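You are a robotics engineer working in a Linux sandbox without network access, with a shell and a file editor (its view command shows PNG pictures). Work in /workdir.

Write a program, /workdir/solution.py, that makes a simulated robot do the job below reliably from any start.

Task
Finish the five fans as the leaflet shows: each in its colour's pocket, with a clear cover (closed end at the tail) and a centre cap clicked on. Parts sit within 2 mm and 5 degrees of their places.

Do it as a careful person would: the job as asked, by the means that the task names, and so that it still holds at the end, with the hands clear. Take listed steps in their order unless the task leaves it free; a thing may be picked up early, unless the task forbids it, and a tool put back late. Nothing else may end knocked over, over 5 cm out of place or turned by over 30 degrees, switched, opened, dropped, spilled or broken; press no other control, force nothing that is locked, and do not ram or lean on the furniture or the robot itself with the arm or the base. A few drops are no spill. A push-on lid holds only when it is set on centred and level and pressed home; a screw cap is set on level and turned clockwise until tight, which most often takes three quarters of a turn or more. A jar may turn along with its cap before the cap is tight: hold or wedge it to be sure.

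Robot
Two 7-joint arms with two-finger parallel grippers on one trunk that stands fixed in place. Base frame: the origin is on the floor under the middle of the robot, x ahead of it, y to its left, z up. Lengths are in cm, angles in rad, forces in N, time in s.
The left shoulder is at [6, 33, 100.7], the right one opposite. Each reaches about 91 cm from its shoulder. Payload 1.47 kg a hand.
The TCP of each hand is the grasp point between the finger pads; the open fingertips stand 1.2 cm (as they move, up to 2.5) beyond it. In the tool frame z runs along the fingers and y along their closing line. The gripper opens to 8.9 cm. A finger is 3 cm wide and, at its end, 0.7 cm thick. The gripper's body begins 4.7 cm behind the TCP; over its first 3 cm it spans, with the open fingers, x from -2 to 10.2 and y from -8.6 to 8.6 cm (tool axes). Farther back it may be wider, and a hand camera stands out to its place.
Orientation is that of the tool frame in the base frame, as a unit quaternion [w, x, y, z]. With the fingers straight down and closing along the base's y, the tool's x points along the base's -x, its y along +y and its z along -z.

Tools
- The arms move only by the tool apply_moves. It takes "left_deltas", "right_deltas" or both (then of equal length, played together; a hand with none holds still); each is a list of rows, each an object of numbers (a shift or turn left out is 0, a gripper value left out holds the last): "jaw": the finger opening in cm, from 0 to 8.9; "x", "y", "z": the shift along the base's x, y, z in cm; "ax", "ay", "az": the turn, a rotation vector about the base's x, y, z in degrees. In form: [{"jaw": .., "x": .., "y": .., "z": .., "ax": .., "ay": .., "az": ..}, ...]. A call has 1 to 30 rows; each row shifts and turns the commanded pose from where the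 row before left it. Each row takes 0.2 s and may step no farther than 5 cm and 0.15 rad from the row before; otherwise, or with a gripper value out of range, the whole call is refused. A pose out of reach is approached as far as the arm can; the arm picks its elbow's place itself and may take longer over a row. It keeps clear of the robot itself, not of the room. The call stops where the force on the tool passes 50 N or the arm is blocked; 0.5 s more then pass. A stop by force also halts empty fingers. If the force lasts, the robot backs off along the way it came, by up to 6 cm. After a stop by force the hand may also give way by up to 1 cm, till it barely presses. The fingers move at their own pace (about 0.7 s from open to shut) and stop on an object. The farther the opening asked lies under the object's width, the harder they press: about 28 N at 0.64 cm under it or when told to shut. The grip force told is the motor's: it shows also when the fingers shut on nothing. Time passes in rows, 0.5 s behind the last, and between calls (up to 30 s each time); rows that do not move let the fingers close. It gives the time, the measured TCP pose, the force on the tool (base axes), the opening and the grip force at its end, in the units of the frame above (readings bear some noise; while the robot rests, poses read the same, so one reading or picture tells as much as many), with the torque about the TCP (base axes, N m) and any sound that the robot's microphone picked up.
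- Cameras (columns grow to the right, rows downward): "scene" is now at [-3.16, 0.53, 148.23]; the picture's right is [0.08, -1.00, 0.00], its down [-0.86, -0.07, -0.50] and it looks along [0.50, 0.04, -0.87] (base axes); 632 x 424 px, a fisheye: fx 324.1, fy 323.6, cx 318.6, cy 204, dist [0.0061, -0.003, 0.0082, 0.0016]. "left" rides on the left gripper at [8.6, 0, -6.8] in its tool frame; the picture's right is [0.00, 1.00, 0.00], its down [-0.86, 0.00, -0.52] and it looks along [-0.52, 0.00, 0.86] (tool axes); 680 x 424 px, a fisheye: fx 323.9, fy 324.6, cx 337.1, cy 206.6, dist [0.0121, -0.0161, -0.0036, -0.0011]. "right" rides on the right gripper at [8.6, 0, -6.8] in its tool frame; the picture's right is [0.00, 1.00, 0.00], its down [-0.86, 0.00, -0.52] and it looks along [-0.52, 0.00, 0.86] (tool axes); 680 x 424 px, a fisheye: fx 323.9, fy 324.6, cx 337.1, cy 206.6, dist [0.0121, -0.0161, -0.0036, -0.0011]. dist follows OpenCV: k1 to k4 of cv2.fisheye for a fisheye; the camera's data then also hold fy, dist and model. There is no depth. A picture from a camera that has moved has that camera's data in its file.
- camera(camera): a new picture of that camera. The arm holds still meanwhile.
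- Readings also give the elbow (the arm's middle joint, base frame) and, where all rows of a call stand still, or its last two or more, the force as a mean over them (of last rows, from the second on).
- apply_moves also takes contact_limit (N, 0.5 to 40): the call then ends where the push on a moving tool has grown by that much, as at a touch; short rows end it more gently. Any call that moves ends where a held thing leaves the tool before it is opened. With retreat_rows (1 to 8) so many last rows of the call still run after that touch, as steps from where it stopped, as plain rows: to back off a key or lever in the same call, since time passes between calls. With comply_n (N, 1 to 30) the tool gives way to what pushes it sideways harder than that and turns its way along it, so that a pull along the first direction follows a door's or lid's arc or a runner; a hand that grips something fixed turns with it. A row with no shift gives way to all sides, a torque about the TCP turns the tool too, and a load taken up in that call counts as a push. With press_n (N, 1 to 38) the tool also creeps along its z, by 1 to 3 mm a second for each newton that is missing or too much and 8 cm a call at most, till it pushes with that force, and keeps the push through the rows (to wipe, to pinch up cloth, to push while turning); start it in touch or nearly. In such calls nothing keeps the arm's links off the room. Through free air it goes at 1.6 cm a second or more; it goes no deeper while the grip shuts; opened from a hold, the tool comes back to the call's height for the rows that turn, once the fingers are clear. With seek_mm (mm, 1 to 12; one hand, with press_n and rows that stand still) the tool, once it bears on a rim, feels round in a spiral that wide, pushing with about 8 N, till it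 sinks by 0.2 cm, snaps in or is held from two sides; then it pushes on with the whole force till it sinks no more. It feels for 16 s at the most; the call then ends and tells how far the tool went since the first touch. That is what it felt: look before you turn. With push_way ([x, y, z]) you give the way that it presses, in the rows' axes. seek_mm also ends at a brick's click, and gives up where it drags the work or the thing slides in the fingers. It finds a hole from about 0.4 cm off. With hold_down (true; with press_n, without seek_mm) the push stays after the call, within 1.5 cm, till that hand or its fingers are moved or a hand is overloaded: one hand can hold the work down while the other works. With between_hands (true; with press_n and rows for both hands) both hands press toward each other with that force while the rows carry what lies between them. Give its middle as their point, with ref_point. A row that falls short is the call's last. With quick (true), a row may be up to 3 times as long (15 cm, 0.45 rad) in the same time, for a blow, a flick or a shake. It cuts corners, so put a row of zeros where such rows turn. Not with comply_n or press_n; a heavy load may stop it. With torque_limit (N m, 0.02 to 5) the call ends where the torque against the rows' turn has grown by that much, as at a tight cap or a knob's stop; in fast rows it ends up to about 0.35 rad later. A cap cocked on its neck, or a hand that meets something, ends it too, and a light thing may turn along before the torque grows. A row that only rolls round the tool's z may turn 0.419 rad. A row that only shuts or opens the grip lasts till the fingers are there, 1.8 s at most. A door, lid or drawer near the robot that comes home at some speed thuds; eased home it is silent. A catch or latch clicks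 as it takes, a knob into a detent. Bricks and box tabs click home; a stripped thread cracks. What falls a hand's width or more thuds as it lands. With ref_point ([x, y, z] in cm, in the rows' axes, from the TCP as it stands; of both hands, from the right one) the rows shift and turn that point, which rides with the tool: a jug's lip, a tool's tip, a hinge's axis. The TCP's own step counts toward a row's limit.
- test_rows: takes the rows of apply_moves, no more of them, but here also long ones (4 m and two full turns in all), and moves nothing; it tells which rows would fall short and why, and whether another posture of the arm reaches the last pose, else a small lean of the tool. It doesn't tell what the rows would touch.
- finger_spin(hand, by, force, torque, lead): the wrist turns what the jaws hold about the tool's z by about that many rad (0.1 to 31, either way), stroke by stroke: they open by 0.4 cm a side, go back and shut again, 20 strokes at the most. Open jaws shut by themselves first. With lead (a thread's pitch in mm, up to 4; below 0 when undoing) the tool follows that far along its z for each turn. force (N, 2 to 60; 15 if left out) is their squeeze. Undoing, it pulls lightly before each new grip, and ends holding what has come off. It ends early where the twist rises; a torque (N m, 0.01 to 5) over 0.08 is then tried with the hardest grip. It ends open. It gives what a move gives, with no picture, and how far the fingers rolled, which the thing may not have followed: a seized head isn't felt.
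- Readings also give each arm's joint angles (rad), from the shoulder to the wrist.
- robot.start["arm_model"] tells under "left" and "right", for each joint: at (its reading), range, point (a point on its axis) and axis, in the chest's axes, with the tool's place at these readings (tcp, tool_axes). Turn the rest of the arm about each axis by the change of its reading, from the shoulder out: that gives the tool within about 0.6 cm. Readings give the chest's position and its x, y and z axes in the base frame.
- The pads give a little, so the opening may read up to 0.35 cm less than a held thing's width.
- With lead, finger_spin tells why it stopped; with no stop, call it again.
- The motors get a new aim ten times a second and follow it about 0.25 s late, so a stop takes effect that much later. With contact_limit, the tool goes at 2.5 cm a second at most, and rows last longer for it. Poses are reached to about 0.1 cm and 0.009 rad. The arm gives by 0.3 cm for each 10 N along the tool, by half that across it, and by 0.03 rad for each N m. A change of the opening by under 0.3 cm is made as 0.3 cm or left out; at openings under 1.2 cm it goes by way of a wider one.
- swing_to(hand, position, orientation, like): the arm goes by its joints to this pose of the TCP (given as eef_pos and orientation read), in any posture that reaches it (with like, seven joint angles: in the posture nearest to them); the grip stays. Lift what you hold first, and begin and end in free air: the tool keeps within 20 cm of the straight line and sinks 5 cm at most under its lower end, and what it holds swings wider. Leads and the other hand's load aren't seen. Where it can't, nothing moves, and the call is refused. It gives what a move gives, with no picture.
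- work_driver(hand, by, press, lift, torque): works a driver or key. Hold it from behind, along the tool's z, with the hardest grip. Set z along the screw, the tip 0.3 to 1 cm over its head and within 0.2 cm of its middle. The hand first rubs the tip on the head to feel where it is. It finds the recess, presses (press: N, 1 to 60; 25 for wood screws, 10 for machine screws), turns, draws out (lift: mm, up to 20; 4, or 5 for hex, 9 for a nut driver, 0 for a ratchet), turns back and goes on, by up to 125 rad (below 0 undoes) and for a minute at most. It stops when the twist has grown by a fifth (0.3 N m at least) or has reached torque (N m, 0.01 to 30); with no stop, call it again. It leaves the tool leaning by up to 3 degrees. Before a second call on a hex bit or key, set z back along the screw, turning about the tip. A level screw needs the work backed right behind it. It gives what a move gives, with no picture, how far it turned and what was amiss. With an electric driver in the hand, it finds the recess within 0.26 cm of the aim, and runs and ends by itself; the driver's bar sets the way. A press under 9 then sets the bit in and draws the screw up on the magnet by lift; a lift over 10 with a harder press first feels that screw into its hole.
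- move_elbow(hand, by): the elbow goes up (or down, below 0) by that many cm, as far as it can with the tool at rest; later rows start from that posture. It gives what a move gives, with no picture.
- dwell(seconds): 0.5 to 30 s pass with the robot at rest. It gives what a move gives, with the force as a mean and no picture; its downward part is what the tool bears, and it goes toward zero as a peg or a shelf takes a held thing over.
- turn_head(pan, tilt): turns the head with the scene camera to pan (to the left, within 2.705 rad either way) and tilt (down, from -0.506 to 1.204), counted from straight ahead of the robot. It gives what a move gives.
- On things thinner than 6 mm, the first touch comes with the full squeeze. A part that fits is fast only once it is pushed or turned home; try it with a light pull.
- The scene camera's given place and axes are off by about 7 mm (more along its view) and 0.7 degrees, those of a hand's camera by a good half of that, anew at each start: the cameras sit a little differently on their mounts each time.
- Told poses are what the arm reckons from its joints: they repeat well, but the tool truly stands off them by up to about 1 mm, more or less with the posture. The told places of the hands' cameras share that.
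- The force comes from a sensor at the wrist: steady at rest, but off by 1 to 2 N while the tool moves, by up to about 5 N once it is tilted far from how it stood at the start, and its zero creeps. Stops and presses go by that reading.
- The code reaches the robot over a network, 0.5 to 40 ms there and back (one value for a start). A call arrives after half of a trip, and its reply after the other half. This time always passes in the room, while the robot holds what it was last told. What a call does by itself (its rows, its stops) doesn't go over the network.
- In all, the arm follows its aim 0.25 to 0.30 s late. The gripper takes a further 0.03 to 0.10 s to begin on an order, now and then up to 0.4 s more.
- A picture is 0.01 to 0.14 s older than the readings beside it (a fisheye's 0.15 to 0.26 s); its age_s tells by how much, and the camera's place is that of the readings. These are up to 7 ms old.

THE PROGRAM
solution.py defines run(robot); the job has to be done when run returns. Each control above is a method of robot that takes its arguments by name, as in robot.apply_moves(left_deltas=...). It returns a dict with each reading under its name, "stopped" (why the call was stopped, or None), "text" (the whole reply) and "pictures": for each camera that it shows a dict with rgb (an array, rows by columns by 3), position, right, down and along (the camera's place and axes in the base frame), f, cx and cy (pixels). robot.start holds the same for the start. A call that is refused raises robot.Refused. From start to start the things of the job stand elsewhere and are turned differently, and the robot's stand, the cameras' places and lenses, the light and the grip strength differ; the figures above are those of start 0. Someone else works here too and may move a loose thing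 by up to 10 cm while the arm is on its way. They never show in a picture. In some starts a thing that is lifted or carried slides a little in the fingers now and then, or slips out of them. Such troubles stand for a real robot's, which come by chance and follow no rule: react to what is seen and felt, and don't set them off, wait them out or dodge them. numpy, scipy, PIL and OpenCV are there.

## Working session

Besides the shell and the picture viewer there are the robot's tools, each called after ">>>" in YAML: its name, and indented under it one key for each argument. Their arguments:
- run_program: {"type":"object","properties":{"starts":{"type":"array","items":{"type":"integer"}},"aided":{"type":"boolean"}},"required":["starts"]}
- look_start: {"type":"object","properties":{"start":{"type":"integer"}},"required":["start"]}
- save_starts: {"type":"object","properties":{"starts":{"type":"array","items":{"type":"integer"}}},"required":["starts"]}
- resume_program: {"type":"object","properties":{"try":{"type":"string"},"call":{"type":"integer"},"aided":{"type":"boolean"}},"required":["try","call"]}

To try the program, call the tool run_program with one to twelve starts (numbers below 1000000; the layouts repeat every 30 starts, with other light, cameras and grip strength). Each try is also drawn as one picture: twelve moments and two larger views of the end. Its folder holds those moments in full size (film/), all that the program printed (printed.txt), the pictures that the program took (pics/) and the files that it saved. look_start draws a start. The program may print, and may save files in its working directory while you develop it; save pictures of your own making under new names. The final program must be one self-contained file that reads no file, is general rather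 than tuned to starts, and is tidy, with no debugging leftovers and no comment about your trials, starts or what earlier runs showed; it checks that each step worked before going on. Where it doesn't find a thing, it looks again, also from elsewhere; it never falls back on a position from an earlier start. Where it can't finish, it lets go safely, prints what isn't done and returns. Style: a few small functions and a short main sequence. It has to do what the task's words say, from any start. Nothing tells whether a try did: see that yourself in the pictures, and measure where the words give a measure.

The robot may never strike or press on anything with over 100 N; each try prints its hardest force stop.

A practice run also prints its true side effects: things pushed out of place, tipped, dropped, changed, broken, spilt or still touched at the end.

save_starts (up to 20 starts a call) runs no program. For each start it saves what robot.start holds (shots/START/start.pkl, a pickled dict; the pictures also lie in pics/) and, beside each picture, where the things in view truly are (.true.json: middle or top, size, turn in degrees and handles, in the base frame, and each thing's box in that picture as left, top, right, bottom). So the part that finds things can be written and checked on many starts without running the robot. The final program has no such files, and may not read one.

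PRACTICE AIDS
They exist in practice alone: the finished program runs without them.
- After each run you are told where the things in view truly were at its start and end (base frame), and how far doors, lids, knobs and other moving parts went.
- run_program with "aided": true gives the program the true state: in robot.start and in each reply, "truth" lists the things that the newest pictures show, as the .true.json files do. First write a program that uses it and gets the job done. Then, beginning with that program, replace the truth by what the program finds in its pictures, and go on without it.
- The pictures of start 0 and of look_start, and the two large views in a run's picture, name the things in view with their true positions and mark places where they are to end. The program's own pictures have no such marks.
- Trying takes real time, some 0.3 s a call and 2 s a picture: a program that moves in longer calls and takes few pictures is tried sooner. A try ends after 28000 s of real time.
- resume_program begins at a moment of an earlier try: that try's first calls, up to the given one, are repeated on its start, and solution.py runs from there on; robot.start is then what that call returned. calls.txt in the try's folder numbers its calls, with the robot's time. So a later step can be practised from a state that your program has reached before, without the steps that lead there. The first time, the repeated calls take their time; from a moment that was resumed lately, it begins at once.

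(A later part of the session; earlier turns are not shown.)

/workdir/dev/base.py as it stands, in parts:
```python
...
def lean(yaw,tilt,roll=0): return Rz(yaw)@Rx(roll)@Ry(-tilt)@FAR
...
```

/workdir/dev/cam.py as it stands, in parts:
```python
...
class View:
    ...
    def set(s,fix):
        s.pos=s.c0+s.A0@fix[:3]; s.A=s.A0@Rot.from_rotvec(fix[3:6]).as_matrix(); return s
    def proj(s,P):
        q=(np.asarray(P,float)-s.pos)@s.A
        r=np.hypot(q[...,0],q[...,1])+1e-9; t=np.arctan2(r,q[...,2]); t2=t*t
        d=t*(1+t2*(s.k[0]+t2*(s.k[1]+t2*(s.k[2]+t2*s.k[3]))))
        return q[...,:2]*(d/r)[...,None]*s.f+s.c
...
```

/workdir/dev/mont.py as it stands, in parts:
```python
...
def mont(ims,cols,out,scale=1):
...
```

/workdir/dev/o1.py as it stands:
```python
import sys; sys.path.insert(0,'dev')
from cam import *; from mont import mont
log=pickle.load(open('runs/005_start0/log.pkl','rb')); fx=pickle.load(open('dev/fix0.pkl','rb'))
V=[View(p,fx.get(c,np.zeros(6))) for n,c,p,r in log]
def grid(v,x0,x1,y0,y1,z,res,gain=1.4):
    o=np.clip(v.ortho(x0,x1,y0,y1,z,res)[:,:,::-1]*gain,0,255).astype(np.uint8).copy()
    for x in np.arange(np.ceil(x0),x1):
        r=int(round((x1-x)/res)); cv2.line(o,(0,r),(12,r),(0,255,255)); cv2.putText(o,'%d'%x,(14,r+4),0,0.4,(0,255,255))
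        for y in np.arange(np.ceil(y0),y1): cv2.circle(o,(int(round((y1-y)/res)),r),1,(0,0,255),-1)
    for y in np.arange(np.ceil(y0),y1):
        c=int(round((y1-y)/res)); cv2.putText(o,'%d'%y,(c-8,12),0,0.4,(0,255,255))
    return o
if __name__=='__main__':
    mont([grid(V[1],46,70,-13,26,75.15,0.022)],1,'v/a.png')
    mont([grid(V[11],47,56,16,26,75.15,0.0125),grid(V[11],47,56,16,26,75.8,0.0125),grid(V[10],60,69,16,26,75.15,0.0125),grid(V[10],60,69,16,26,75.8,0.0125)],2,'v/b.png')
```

View /workdir/v/a.png

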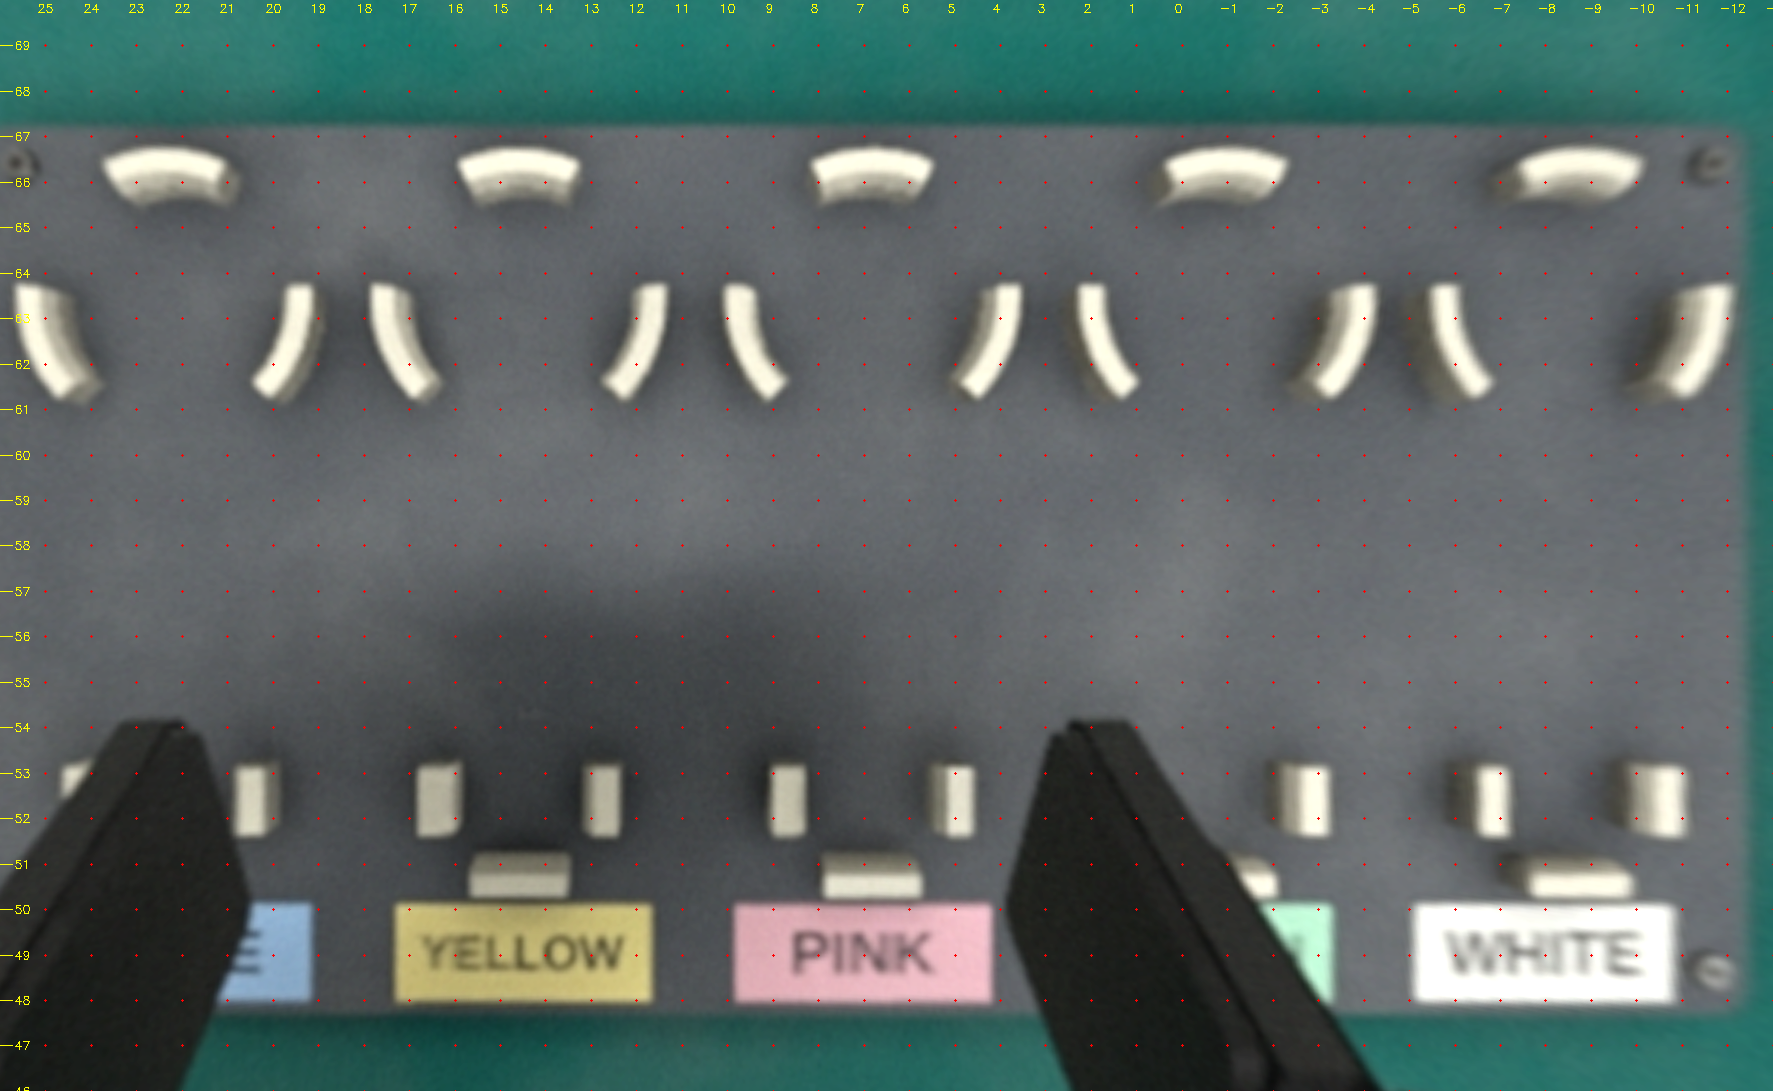

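View /workdir/v/b.png

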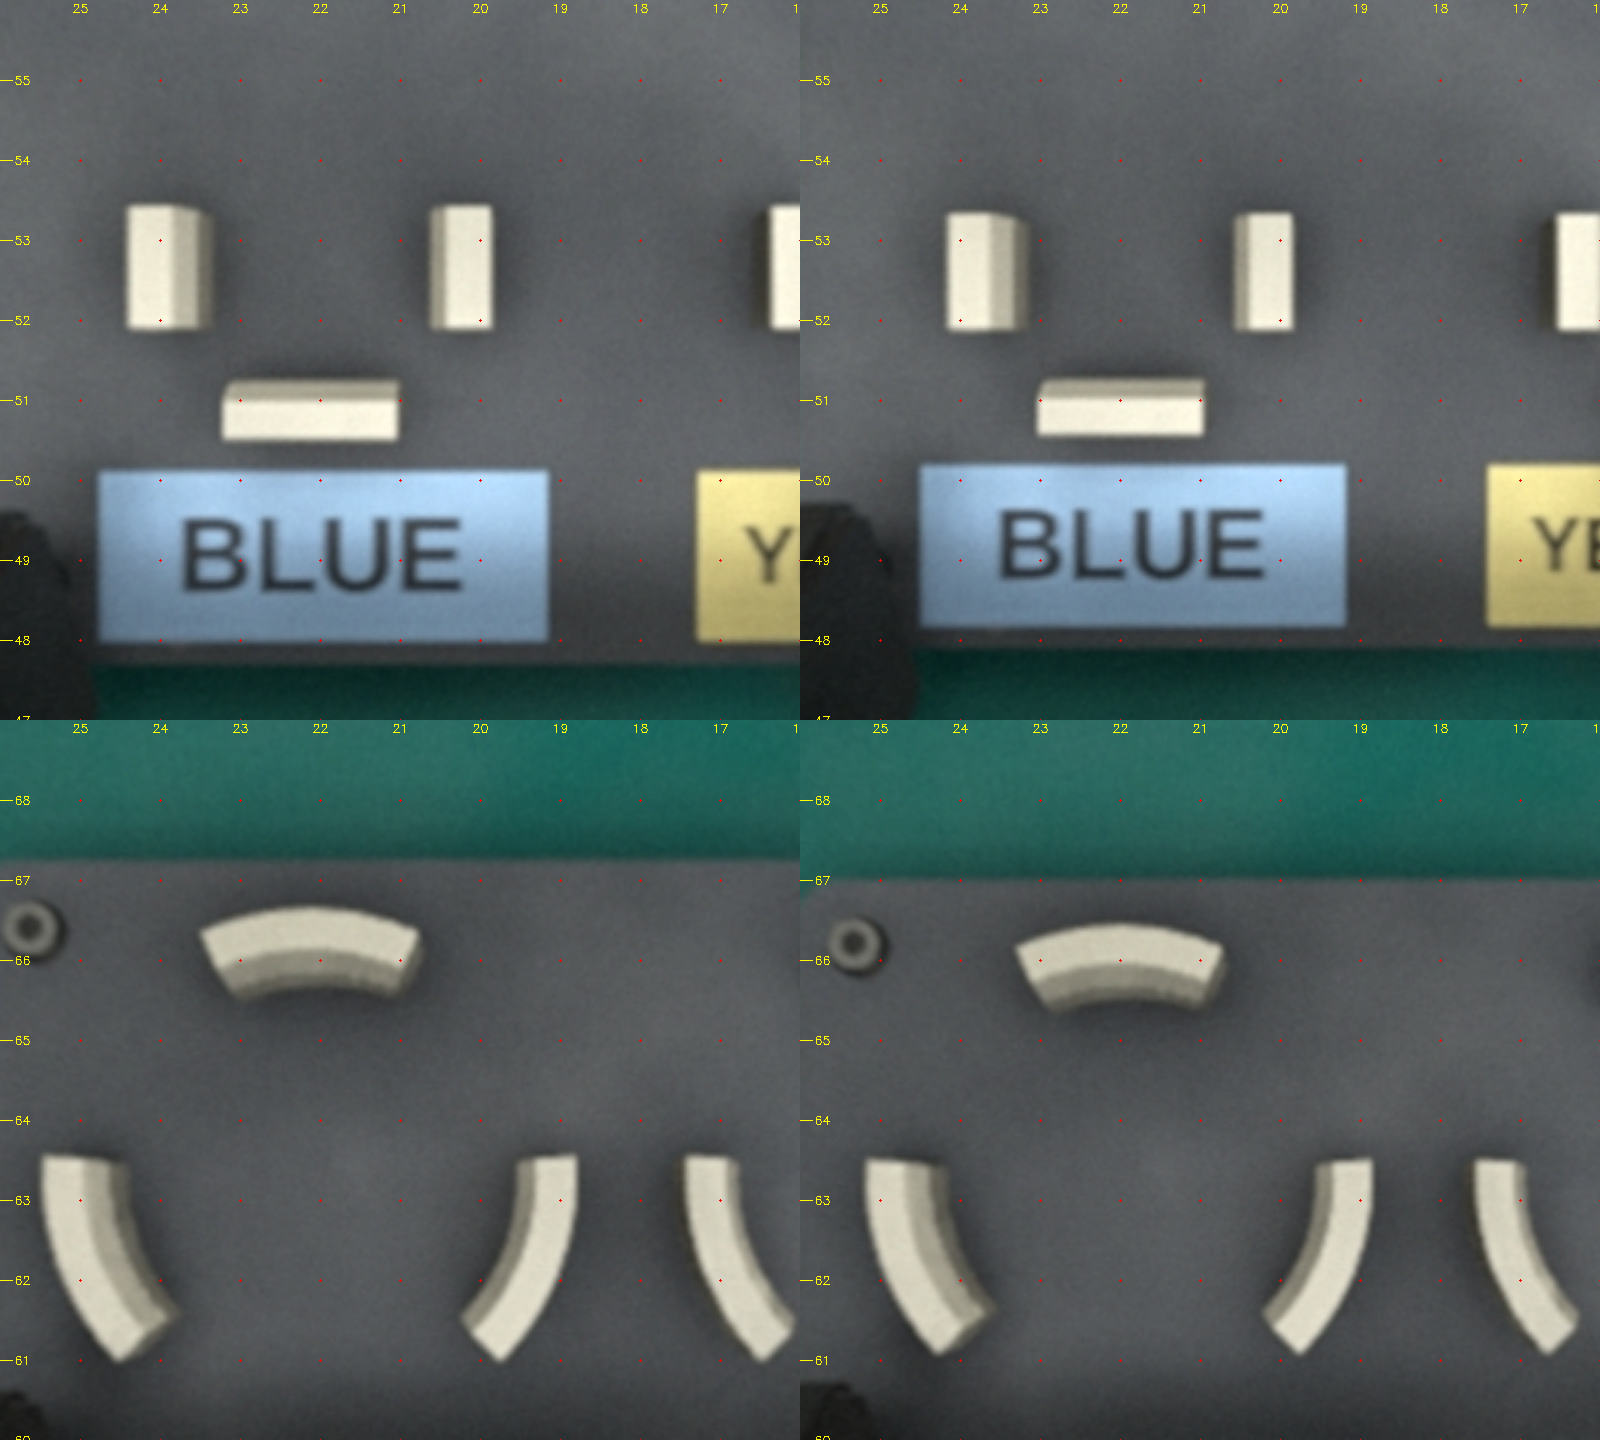

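```bash
cd /workdir; cat > dev/o2.py <<'E'
import sys; sys.path.insert(0,'dev')
from o1 import *
def crop(i,P,h,w,s=4,gain=1.4):
    u,v=V[i].proj(P).astype(int); im=np.pad(V[i].rgb,((300,300),(300,300),(0,0)))[v+300-h:v+300+h,u+300-w:u+300+w,::-1]
    return cv2.resize(np.clip(im*gain,0,255).astype(np.uint8),None,fx=s,fy=s,interpolation=cv2.INTER_CUBIC)
if __name__=='__main__':
    mont([grid(V[13],43,60,28.5,37,77.5,0.016),grid(V[20],43,60,28.5,37,80.3,0.016),crop(15,[52,32.7,77],160,75,3.3)],3,'v/a.png')
    print([ (i,l[0]) for i,l in enumerate(log) if i>36])
    mont([crop(39,[49,-41.1,74.6],50,50,5),crop(40,[49,-41.1,74.6],50,50,5),crop(41,[49,-41.1,74.6],50,50,5),
    crop(29,[49.5,-27.8,75],62,62,4),crop(30,[49.1,-18.3,75],62,62,4),crop(33,[49.5,-27.8,75],62,62,4),crop(21,[56.4,32.7,80],62,62,4),crop(21,[45,32.7,77],62,62,4),crop(35,[55,-18.5,75],62,62,4)],3,'v/b.png')
E
python3 dev/o2.py
```

```text
[(37, 'cover'), (38, 'cap'), (39, 'cap'), (40, 'cap'), (41, 'cap'), (42, 'fing8.9'), (43, 'fing5.2'), (44, 'fing3.2'), (45, 'fing2.2'), (46, 'fing0'), (47, 'fing5.2'), (48, 'fing3.2'), (49, 'fing2.2'), (50, 'fing0')]
```

View /workdir/v/a.png

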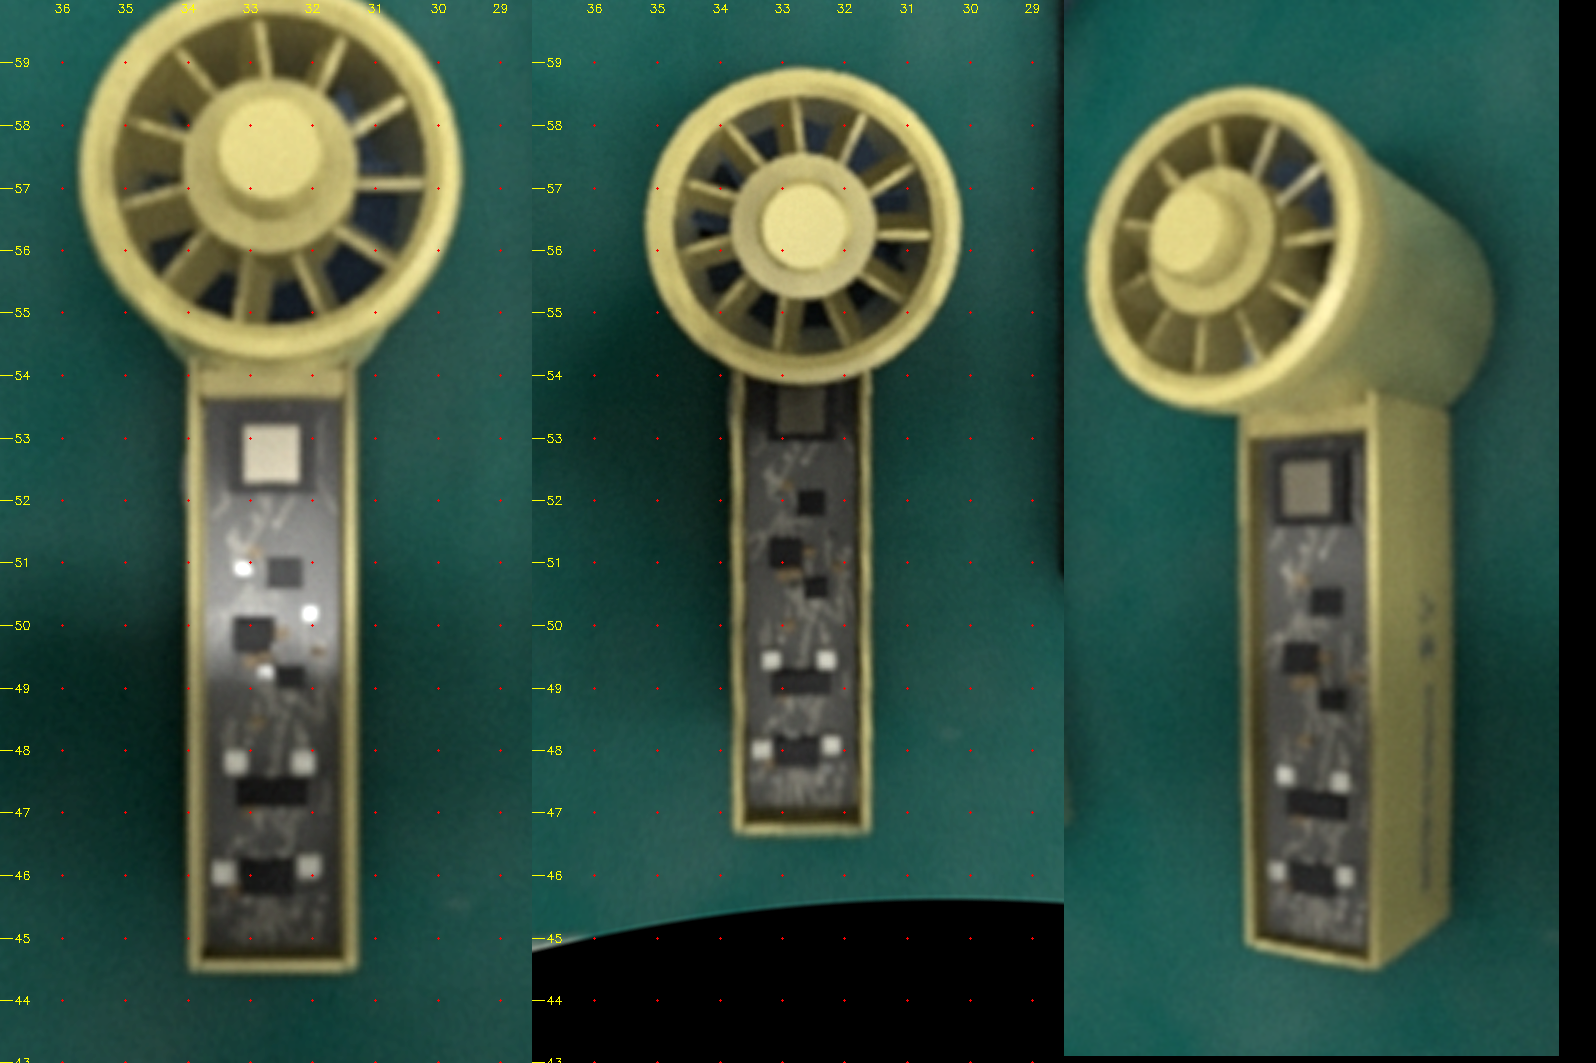

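View /workdir/v/b.png

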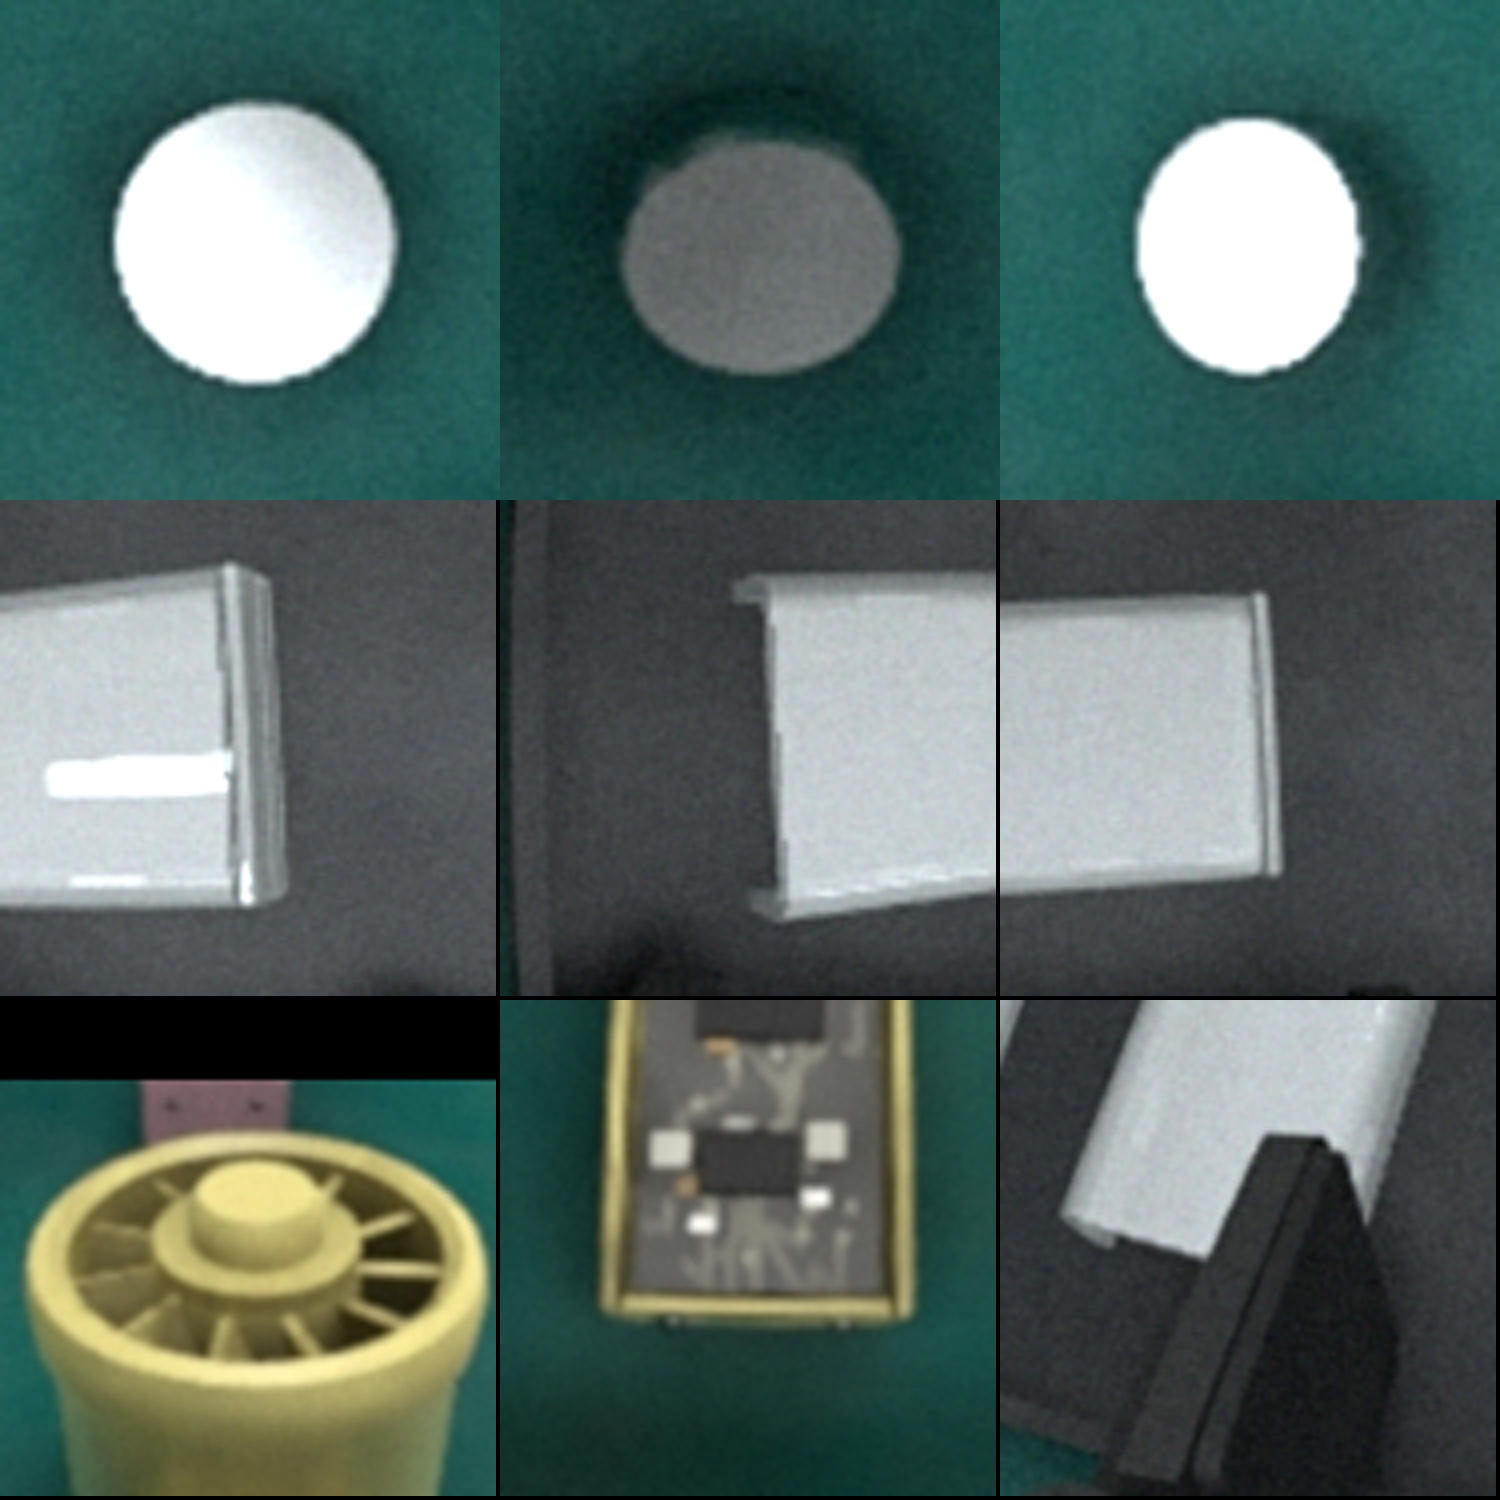

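```bash
cd /workdir; cat > dev/edge.py <<'E'
from cam import *
from scipy.ndimage import gaussian_filter1d
def line(a,b,n):
    a,b=np.array(a,float),np.array(b,float); t=(np.arange(n)+.5)/n
    return np.c_[a+t[:,None]*(b-a),np.tile((b-a)/np.linalg.norm(b-a),(n,1))]
def rect(x0,x1,y0,y1,z,nx,ny,m=0.12):
    return np.vstack([line((x0+m,y0,z),(x1-m,y0,z),nx),line((x1,y0+m,z),(x1,y1-m,z),ny),line((x1-m,y1,z),(x0+m,y1,z),nx),line((x0,y1-m,z),(x0,y0+m,z),ny)])
def arc(r,z,n,a0=0,a1=360):
    a=np.radians(a0+(a1-a0)*(np.arange(n)+.5)/n); s=np.sign(a1-a0)
    return np.c_[r*np.cos(a),r*np.sin(a),np.full(n,z),-s*np.sin(a),s*np.cos(a),np.zeros(n)]
def place(E,p,R): return np.c_[E[:,:3]@R.T+p,E[:,3:6]@R.T]
def Rz(a): return Rot.from_euler('z',a).as_matrix()
def measure(v,E,reach,img=None):
    img=v.rgb.astype(np.float32).mean(2) if img is None else img
    uv=v.proj(E[:,:3]); t=v.proj(E[:,:3]+.01*E[:,3:6])-uv; t/=np.linalg.norm(t,axis=1)[:,None]
    n=np.c_[-t[:,1],t[:,0]]
    s=np.arange(-reach-1.5,reach+1.51,.25)
    prof=0
    for k in(-1,0,1):
        g=(uv[:,None]+s[None,:,None]*n[:,None]+k*t[:,None]).astype(np.float32)
        prof=prof+cv2.remap(img,g[...,0],g[...,1],cv2.INTER_CUBIC)/3
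    g=-gaussian_filter1d(prof,2.5,axis=1,order=1,mode='nearest')*4
    k=np.argmax(g[:,6:-6],1)+6; i=np.arange(len(k))
    a,b,c=g[i,k-1],g[i,k],g[i,k+1]
    ok=(b>=a)&(b>=c)&(b>4)
    off=s[k]+.25*np.clip(.5*(a-c)/np.minimum(a-2*b+c,-1e-6),-1,1)
    h,w=img.shape
    ok&=(uv[:,0]>reach+3)&(uv[:,0]<w-reach-3)&(uv[:,1]>reach+3)&(uv[:,1]<h-reach-3)&(np.linalg.norm(uv-v.c,axis=1)<315)
    ok&=~((uv[:,1]>240)&(abs(uv[:,0]-337)>85))&(uv[:,1]<385)
    return uv+off[:,None]*n,n,ok,b
def draw(v,E,s=2,ok=None):
    im=cv2.resize(v.rgb[:,:,::-1],None,fx=s,fy=s,interpolation=cv2.INTER_CUBIC)
    for i,p in enumerate(v.proj(E[:,:3])):
        cv2.circle(im,tuple(np.int32(((p+.5)*s-.5)*16)),16,(0,0,255) if ok is None or ok[i] else (255,0,0),-1,cv2.LINE_AA,4)
    return im
E
cat > dev/fitjig.py <<'E'
import sys; sys.path.insert(0,'dev')
from edge import *; from mont import mont
log=pickle.load(open('runs/005_start0/log.pkl','rb')); fx=pickle.load(open('dev/fix0.pkl','rb'))
G=dict(pitch=7.5,l0=-15.3,l1=-13.2,lw=2.8,h=0.85,s0=-11.4,s1=-10.0,si=1.62,so=2.15,t0=-12.75,t1=-12.25,tw=1.0,ri=2.66,ro=3.15)
def model(g):
    one=np.vstack([rect(g['l0'],g['l1'],-g['lw'],g['lw'],0,4,8),rect(g['s0'],g['s1'],g['si'],g['so'],g['h'],2,1),rect(g['s0'],g['s1'],-g['so'],-g['si'],g['h'],2,1),
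      rect(g['t0'],g['t1'],-g['tw'],g['tw'],g['h'],1,3)]+[arc(g['ro'],g['h'],4,a-20,a+20) for a in(0,110,-110)]+[arc(g['ri'],g['h'],4,a+20,a-20) for a in(0,110,-110)])
    return np.vstack([one+[0,k*g['pitch'],0,0,0,0] for k in range(-2,3)])
for hand in('left','right'):
    I=[i for i,l in enumerate(log) if l[1]==hand and l[0] in('jig',)]
    V=[View(log[i][2]) for i in I]; keys=list(G)
    x=np.r_[fx[hand],63.3,6.95,75.1,0,0,[G[k] for k in keys],0,0,0]
    def world(x): return place(model(dict(zip(keys,x[11:]))),x[6:9],Rz(x[9]))
    def setup(v,x):
        v.set(x[:6]); v.f=np.array([v.p['f'],v.p['fy']])*(1+x[-3]*FREE); v.c=np.array([v.p['cx'],v.p['cy']])+x[-2:]*FREE; return v
    for FREE in(0,1):
      for reach in(5,3,2,1.5,1.5):
        M=[measure(setup(v,x),world(x),reach) for v in V]
        def res(x):
            W=world(x)[:,:3]
            return np.concatenate([(((setup(v,x).proj(W)-m[0])*m[1]).sum(1)+x[10])[m[2]] for v,m in zip(V,M)]+[x[-3:]*1e-3])
        s=least_squares(res,x,loss='cauchy',f_scale=.4,x_scale='jac'); x=s.x
      print(hand,np.round(x[:3],3),np.round(np.degrees(x[3:6]),3),np.round(x[6:9],3),np.degrees(x[9]).round(3),'bias',x[10].round(2),'med',np.median(abs(s.fun)).round(3),len(s.fun),x[-3:].round(4))
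      print({k:round(float(a),3) for k,a in zip(keys,x[11:])})
      if FREE==0:
        fx[hand]=x[:6].copy()
        for i,v,m in zip(I,V,M):
            W=world(x)[:,:3]
            f=lambda d:(((setup(v,x).proj(W+d)-m[0])*m[1]).sum(1)+x[10])[m[2]]
            t=least_squares(f,np.zeros(3),loss='cauchy',f_scale=.4); print('   ',i,t.x.round(3),np.median(abs(t.fun)).round(3))
pickle.dump(fx,open('dev/fix0.pkl','wb'))
E
python3 dev/fitjig.py
```

```text
left [0.24  0.494 0.389] [0.056 0.191 0.217] [63.251  7.004 75.14 ] 0.005 bias 0.36 med 0.179 2224 [0. 0. 0.]
{'pitch': 7.487, 'l0': -15.27, 'l1': -13.176, 'lw': 2.795, 'h': 0.876, 's0': -11.377, 's1': -9.973, 'si': 1.597, 'so': 2.102, 't0': -12.662, 't1': -12.24, 'tw': 1.0, 'ri': 2.639, 'ro': 3.092}
    0 [-0.017  0.036  0.007] 0.122
    1 [-0.009  0.005 -0.008] 0.117
    2 [0.003 0.022 0.007] 0.092
    3 [ 0.002 -0.003 -0.013] 0.114
    4 [ 0.026 -0.013 -0.029] 0.091
    5 [0.011 0.014 0.022] 0.085
    6 [-0.01   0.002 -0.002] 0.118
    7 [-0.021 -0.016  0.031] 0.124
    8 [-0.    -0.007  0.021] 0.103
    9 [ 0.017 -0.    -0.01 ] 0.133
    10 [-0.004  0.005  0.008] 0.128
    11 [-0.002 -0.007 -0.004] 0.089
left [0.235 0.492 0.377] [0.178 0.07  0.203] [63.25   7.006 75.133] 0.006 bias 0.36 med 0.179 2224 [ 6.000e-04 -7.246e-01 -7.063e-01]
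{'pitch': 7.487, 'l0': -15.27, 'l1': -13.176, 'lw': 2.795, 'h': 0.882, 's0': -11.376, 's1': -9.971, 'si': 1.596, 'so': 2.102, 't0': -12.66, 't1': -12.238, 'tw': 1.0, 'ri': 2.639, 'ro': 3.092}
right [-0.301 -0.152 -0.546] [-0.367 -0.011 -0.607] [63.361  7.102 74.983] 0.545 bias 0.12 med 0.159 1305 [0. 0. 0.]
{'pitch': 7.498, 'l0': -15.314, 'l1': -13.201, 'lw': 2.81, 'h': 0.871, 's0': -11.413, 's1': -9.991, 'si': 1.589, 'so': 2.108, 't0': -12.703, 't1': -12.255, 'tw': 1.004, 'ri': 2.636, 'ro': 3.105}
    22 [ 0.012 -0.012  0.018] 0.092
    23 [ 0.003  0.009 -0.015] 0.105
    24 [0.006 0.    0.003] 0.094
    25 [ 0.009 -0.048  0.006] 0.27
    26 [-0.017  0.073 -0.041] 0.102
right [-0.268 -0.138 -0.564] [-0.634  0.175 -0.654] [63.355  7.093 74.982] 0.556 bias 0.12 med 0.155 1301 [1.6000e-03 1.3621e+00 1.6607e+00]
{'pitch': 7.493, 'l0': -15.298, 'l1': -13.187, 'lw': 2.807, 'h': 0.867, 's0': -11.402, 's1': -9.982, 'si': 1.587, 'so': 2.106, 't0': -12.692, 't1': -12.245, 'tw': 1.003, 'ri': 2.634, 'ro': 3.103}
```

```bash
cd /workdir; cat > dev/fitfan.py <<'E'
import sys; sys.path.insert(0,'dev')
from edge import *; from mont import mont
log=pickle.load(open('runs/005_start0/log.pkl','rb')); fx=pickle.load(open('dev/fix0.pkl','rb'))
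def fit(I,model,G,x0,bias,name,reaches=(4,3,2,1.5,1.5),chan=None):
    V=[View(log[i][2],fx[log[i][1]]) for i in I]; keys=list(G)
    x=np.r_[x0,[G[k] for k in keys]]; xi=x.copy()
    def world(x): return place(model(dict(zip(keys,x[3:]))),[x[0],x[1],74],Rz(x[2]))
    for reach in reaches:
        M=[measure(v,world(x),reach,None if chan is None else v.rgb[...,chan].astype(np.float32)) for v in V]
        def res(x):
            W=world(x)[:,:3]
            return np.concatenate([(((v.proj(W)-m[0])*m[1]).sum(1)+bias)[m[2]] for v,m in zip(V,M)]+[(x-xi)*.3])
        s=least_squares(res,x,loss='cauchy',f_scale=.4,x_scale='jac'); x=s.x
    print(x[:2].round(3),np.degrees(x[2]).round(2),np.median(abs(s.fun)).round(3),{k:round(float(a),3) for k,a in zip(keys,x[3:])})
    ims=[]
    for v,m in zip(V,M):
        im=draw(v,world(x),3,m[2]); c=np.int32(v.proj(world(x)[:,:3]).mean(0)*3); ims.append(np.pad(im,((600,600),(600,600),(0,0)))[c[1]+600-520:c[1]+600+520,c[0]+600-230:c[0]+600+230])
    mont(ims[:4],4,name)
def fan(g):
    return np.vstack([arc(g['ro'],g['zo'],24,-110,110),arc(g['ri'],g['zi'],30,360,0),arc(g['rh'],g['zh'],20),arc(g['rb'],g['zb'],16),
      line((g['to'],-g['wo'],g['z']),(-3.2,-g['wo'],g['z']),14),line((-3.2,g['wo'],g['z']),(g['to'],g['wo'],g['z']),14),line((g['to'],1.2,g['z']),(g['to'],-1.2,g['z']),6),
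      line((-3.2,-g['wi'],g['z']),(g['ti'],-g['wi'],g['z']),14),line((g['ti'],g['wi'],g['z']),(-3.2,g['wi'],g['z']),14),line((g['ti'],-1,g['z']),(g['ti'],1,g['z']),6),line((g['n'],1,g['z']),(g['n'],-1,g['z']),6)])
if __name__=='__main__':
  fit([13,15,19,21,12,14,16,17,18,20],fan,dict(ro=2.55,zo=6.1,ri=2.08,zi=6.2,rh=1.18,zh=6.2,rb=.68,zb=6.8,to=-11.95,ti=-11.75,wo=1.36,wi=1.15,z=3.5,n=-2.75),[56.4,32.7,0],.36,'v/a.png')
  def cover(g):
    return np.vstack([line((-4.4,-g['w'],g['z']),(4.5,-g['w'],g['z']),14),line((4.5,g['w'],g['z']),(-4.4,g['w'],g['z']),14),line((g['l'],-1.2,g['ze']),(g['l'],1.2,g['ze']),6),line((-g['l'],1.2,g['zt']),(-g['l'],-1.2,g['zt']),6),line((g['g'],1.2,g['zt']),(g['g'],-1.2,g['zt']),6)])
  fit([31,34,35,32,27,28,29,30,33,36,37],cover,dict(w=1.55,z=1.3,l=4.8,ze=1.6,zt=1.6,g=-4.55),[49.3,-23.1,np.radians(93)],.12,'v/b.png')
  fit([38,39,40,41],lambda g:arc(g['r'],g['z'],24),dict(r=1.2,z=.9),[49,-41.1,0],.12,'v/c.png',(8,5,3,2))
E
python3 dev/fitfan.py
```

```text
[56.368 32.667] 0.14 0.208 {'ro': 2.538, 'zo': 6.143, 'ri': 2.113, 'zi': 6.149, 'rh': 1.143, 'zh': 6.305, 'rb': 0.618, 'zb': 6.888, 'to': -11.967, 'ti': -11.816, 'wo': 1.348, 'wi': 1.192, 'z': 3.396, 'n': -2.683}
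[ 49.482 -23.089] 93.51 0.38 {'w': 1.595, 'z': 1.252, 'l': 4.729, 'ze': 1.609, 'zt': 1.587, 'g': -4.729}
[ 49.163 -41.084] 12.93 0.175 {'r': 1.144, 'z': 0.795}
```

View /workdir/v/a.png

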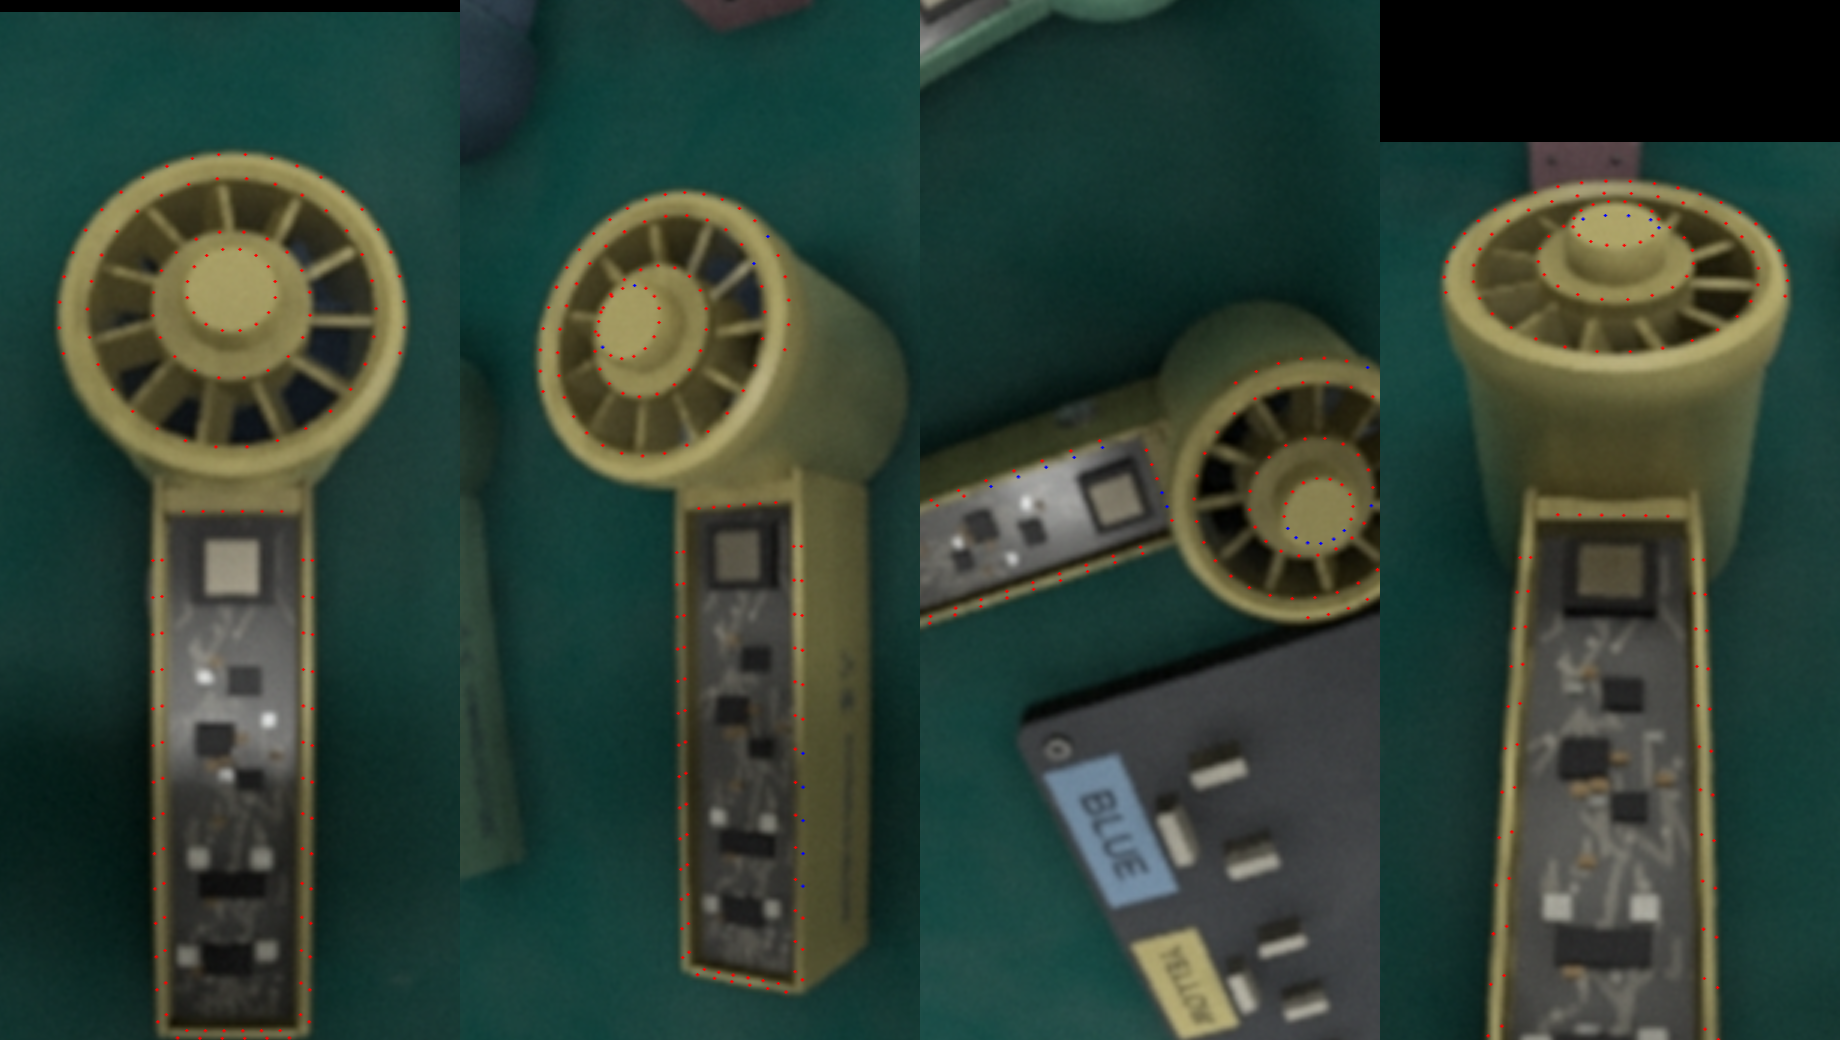

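```bash
cd /workdir; cat >> dev/base.py <<'E'
class Kin:
    def __init__(s,start,h):
        m=start['arm_model'][h]; s.at=np.array(m['at']); s.pt=np.array(m['point'])+start['chest position']; s.ax=np.array(m['axis']); s.ax/=np.linalg.norm(s.ax,axis=1)[:,None]
        s.tcp=np.array(m['tcp'])+start['chest position']; s.R=np.array(m['tool_axes']).T; s.lim=np.array(m['range'])
    def fk(s,q):
        R=np.eye(3);t=np.zeros(3);P=[];A=[]
        for p,a,d in zip(s.pt,s.ax,q-s.at):
            P.append(R@p+t);A.append(R@a)
            R=R@cv2.Rodrigues(a*d)[0]; t=P[-1]-R@p
        return R@s.tcp+t,R@s.R,np.array(P),np.array(A)
    def ik(s,p,R):
        d=np.array(p)-s.pt[0]; az=np.arctan2(d[1],d[0]); yaw=np.arctan2(R[0,1],-R[1,1])
        q=np.array([az*np.sign(s.ax[0,2]),.4,0,1.7,0,1.,np.sign(s.ax[0,2])*((az-yaw+np.pi)%(2*np.pi)-np.pi)]); F=[0,1,3,4,5,6]
        for _ in range(40):
            t,Q,P,A=s.fk(q); e=np.r_[(p-t)/30,cv2.Rodrigues(R@Q.T)[0].ravel()]
            if np.linalg.norm(e)<1e-3: return q
            J=np.c_[np.cross(A,t-P)/30,A][F].T
            dq=np.linalg.solve(J.T@J+1e-4*np.eye(6),J.T@e); q[F]+=dq/max(1,np.abs(dq).max()/.4)
        return None
E
cat > dev/t_ik.py <<'E'
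import sys; sys.path.insert(0,'dev')
from base import *
import time
st=pickle.load(open('shots/0/start.pkl','rb'))
np.set_printoptions(precision=2,suppress=True,linewidth=150)
for h,y in(('left',33),('right',-33)):
    k=Kin(st,h)
    print(k.ik([52.05,-22.98,94.95],FAR))
    for z in(77,90):
      for x in(25,32,40,50,60,70,76,82,88,92):
        print(h,x,z,[(t,None if (q:=k.ik([x,y,z],lean(0,t))) is None else (round(float(q[3]),2),round(float(q[5]),2))) for t in(-15,0,15,30,45,55)])
    if h=='left': print(k.ik([50,10,80],lean(20,10)))
E
python3 dev/t_ik.py | grep -v ^right
```

```text
None
left 25 77 [(-15, (3.0, 0.71)), (0, (3.23, 0.5)), (15, (3.49, 0.47)), (30, (3.63, -0.26)), (45, (3.2, -2.28)), (55, (3.05, -2.53))]
left 32 77 [(-15, (2.76, 0.71)), (0, (2.99, 0.39)), (15, (3.19, -0.02)), (30, (3.3, -0.74)), (45, (3.21, -1.69)), (55, (3.08, -2.1))]
left 40 77 [(-15, (2.48, 0.77)), (0, (2.72, 0.41)), (15, (2.92, -0.01)), (30, (3.06, -0.57)), (45, (3.07, -1.25)), (55, (2.99, -1.66))]
left 50 77 [(-15, (2.1, 0.9)), (0, (2.36, 0.52)), (15, (2.58, 0.09)), (30, (2.74, -0.39)), (45, (2.8, -0.93)), (55, (2.77, -1.28))]
left 60 77 [(-15, (1.63, 1.09)), (0, (1.95, 0.67)), (15, (2.21, 0.24)), (30, (2.39, -0.22)), (45, (2.48, -0.69)), (55, (2.47, -1.0))]
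left 70 77 [(-15, (0.87, 1.43)), (0, (1.44, 0.89)), (15, (1.77, 0.43)), (30, (1.99, -0.02)), (45, (2.11, -0.47)), (55, (2.12, -0.76))]
left 76 77 [(-15, None), (0, (0.95, 1.11)), (15, (1.44, 0.58)), (30, (1.71, 0.11)), (45, (1.85, -0.33)), (55, (1.88, -0.61))]
left 82 77 [(-15, None), (0, None), (15, (0.97, 0.8)), (30, (1.37, 0.28)), (45, (1.55, -0.18)), (55, (1.59, -0.45))]
left 88 77 [(-15, None), (0, None), (15, None), (30, (0.83, 0.53)), (45, (1.16, 0.02)), (55, (1.22, -0.25))]
left 92 77 [(-15, None), (0, None), (15, None), (30, None), (45, (0.68, 0.25)), (55, (0.82, -0.06))]
left 25 90 [(-15, (2.82, 1.31)), (0, (3.0, 1.22)), (15, (3.2, 1.26)), (30, (3.41, 1.77)), (45, None), (55, (3.64, -1.8))]
left 32 90 [(-15, (2.62, 1.21)), (0, (2.83, 1.0)), (15, (3.05, 0.82)), (30, (3.28, 0.72)), (45, None), (55, (3.42, -0.82))]
left 40 90 [(-15, (2.36, 1.18)), (0, (2.6, 0.9)), (15, (2.83, 0.59)), (30, (3.05, 0.24)), (45, (3.23, -0.24)), (55, (3.29, -0.77))]
left 50 90 [(-15, (1.99, 1.24)), (0, (2.26, 0.89)), (15, (2.51, 0.53)), (30, (2.73, 0.12)), (45, (2.89, -0.38)), (55, (2.95, -0.76))]
left 60 90 [(-15, (1.51, 1.38)), (0, (1.86, 0.98)), (15, (2.15, 0.58)), (30, (2.39, 0.15)), (45, (2.55, -0.32)), (55, (2.61, -0.65))]
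left 70 90 [(-15, (0.49, 1.8)), (0, (1.33, 1.17)), (15, (1.71, 0.71)), (30, (1.99, 0.26)), (45, (2.17, -0.19)), (55, (2.24, -0.49))]
left 76 90 [(-15, None), (0, (0.74, 1.41)), (15, (1.38, 0.84)), (30, (1.71, 0.37)), (45, (1.92, -0.09)), (55, (1.99, -0.39))]
left 82 90 [(-15, None), (0, None), (15, (0.85, 1.06)), (30, (1.37, 0.5)), (45, (1.62, 0.03)), (55, (1.71, -0.26))]
left 88 90 [(-15, None), (0, None), (15, None), (30, (0.82, 0.74)), (45, (1.25, 0.2)), (55, (1.37, -0.1))]
left 92 90 [(-15, None), (0, None), (15, None), (30, None), (45, (0.86, 0.37)), (55, (1.05, 0.05))]
[ 0.51  0.29  0.    2.24 -0.27  0.51  1.09]
[0.21 0.02 0.   2.06 0.   1.05 0.21]
```

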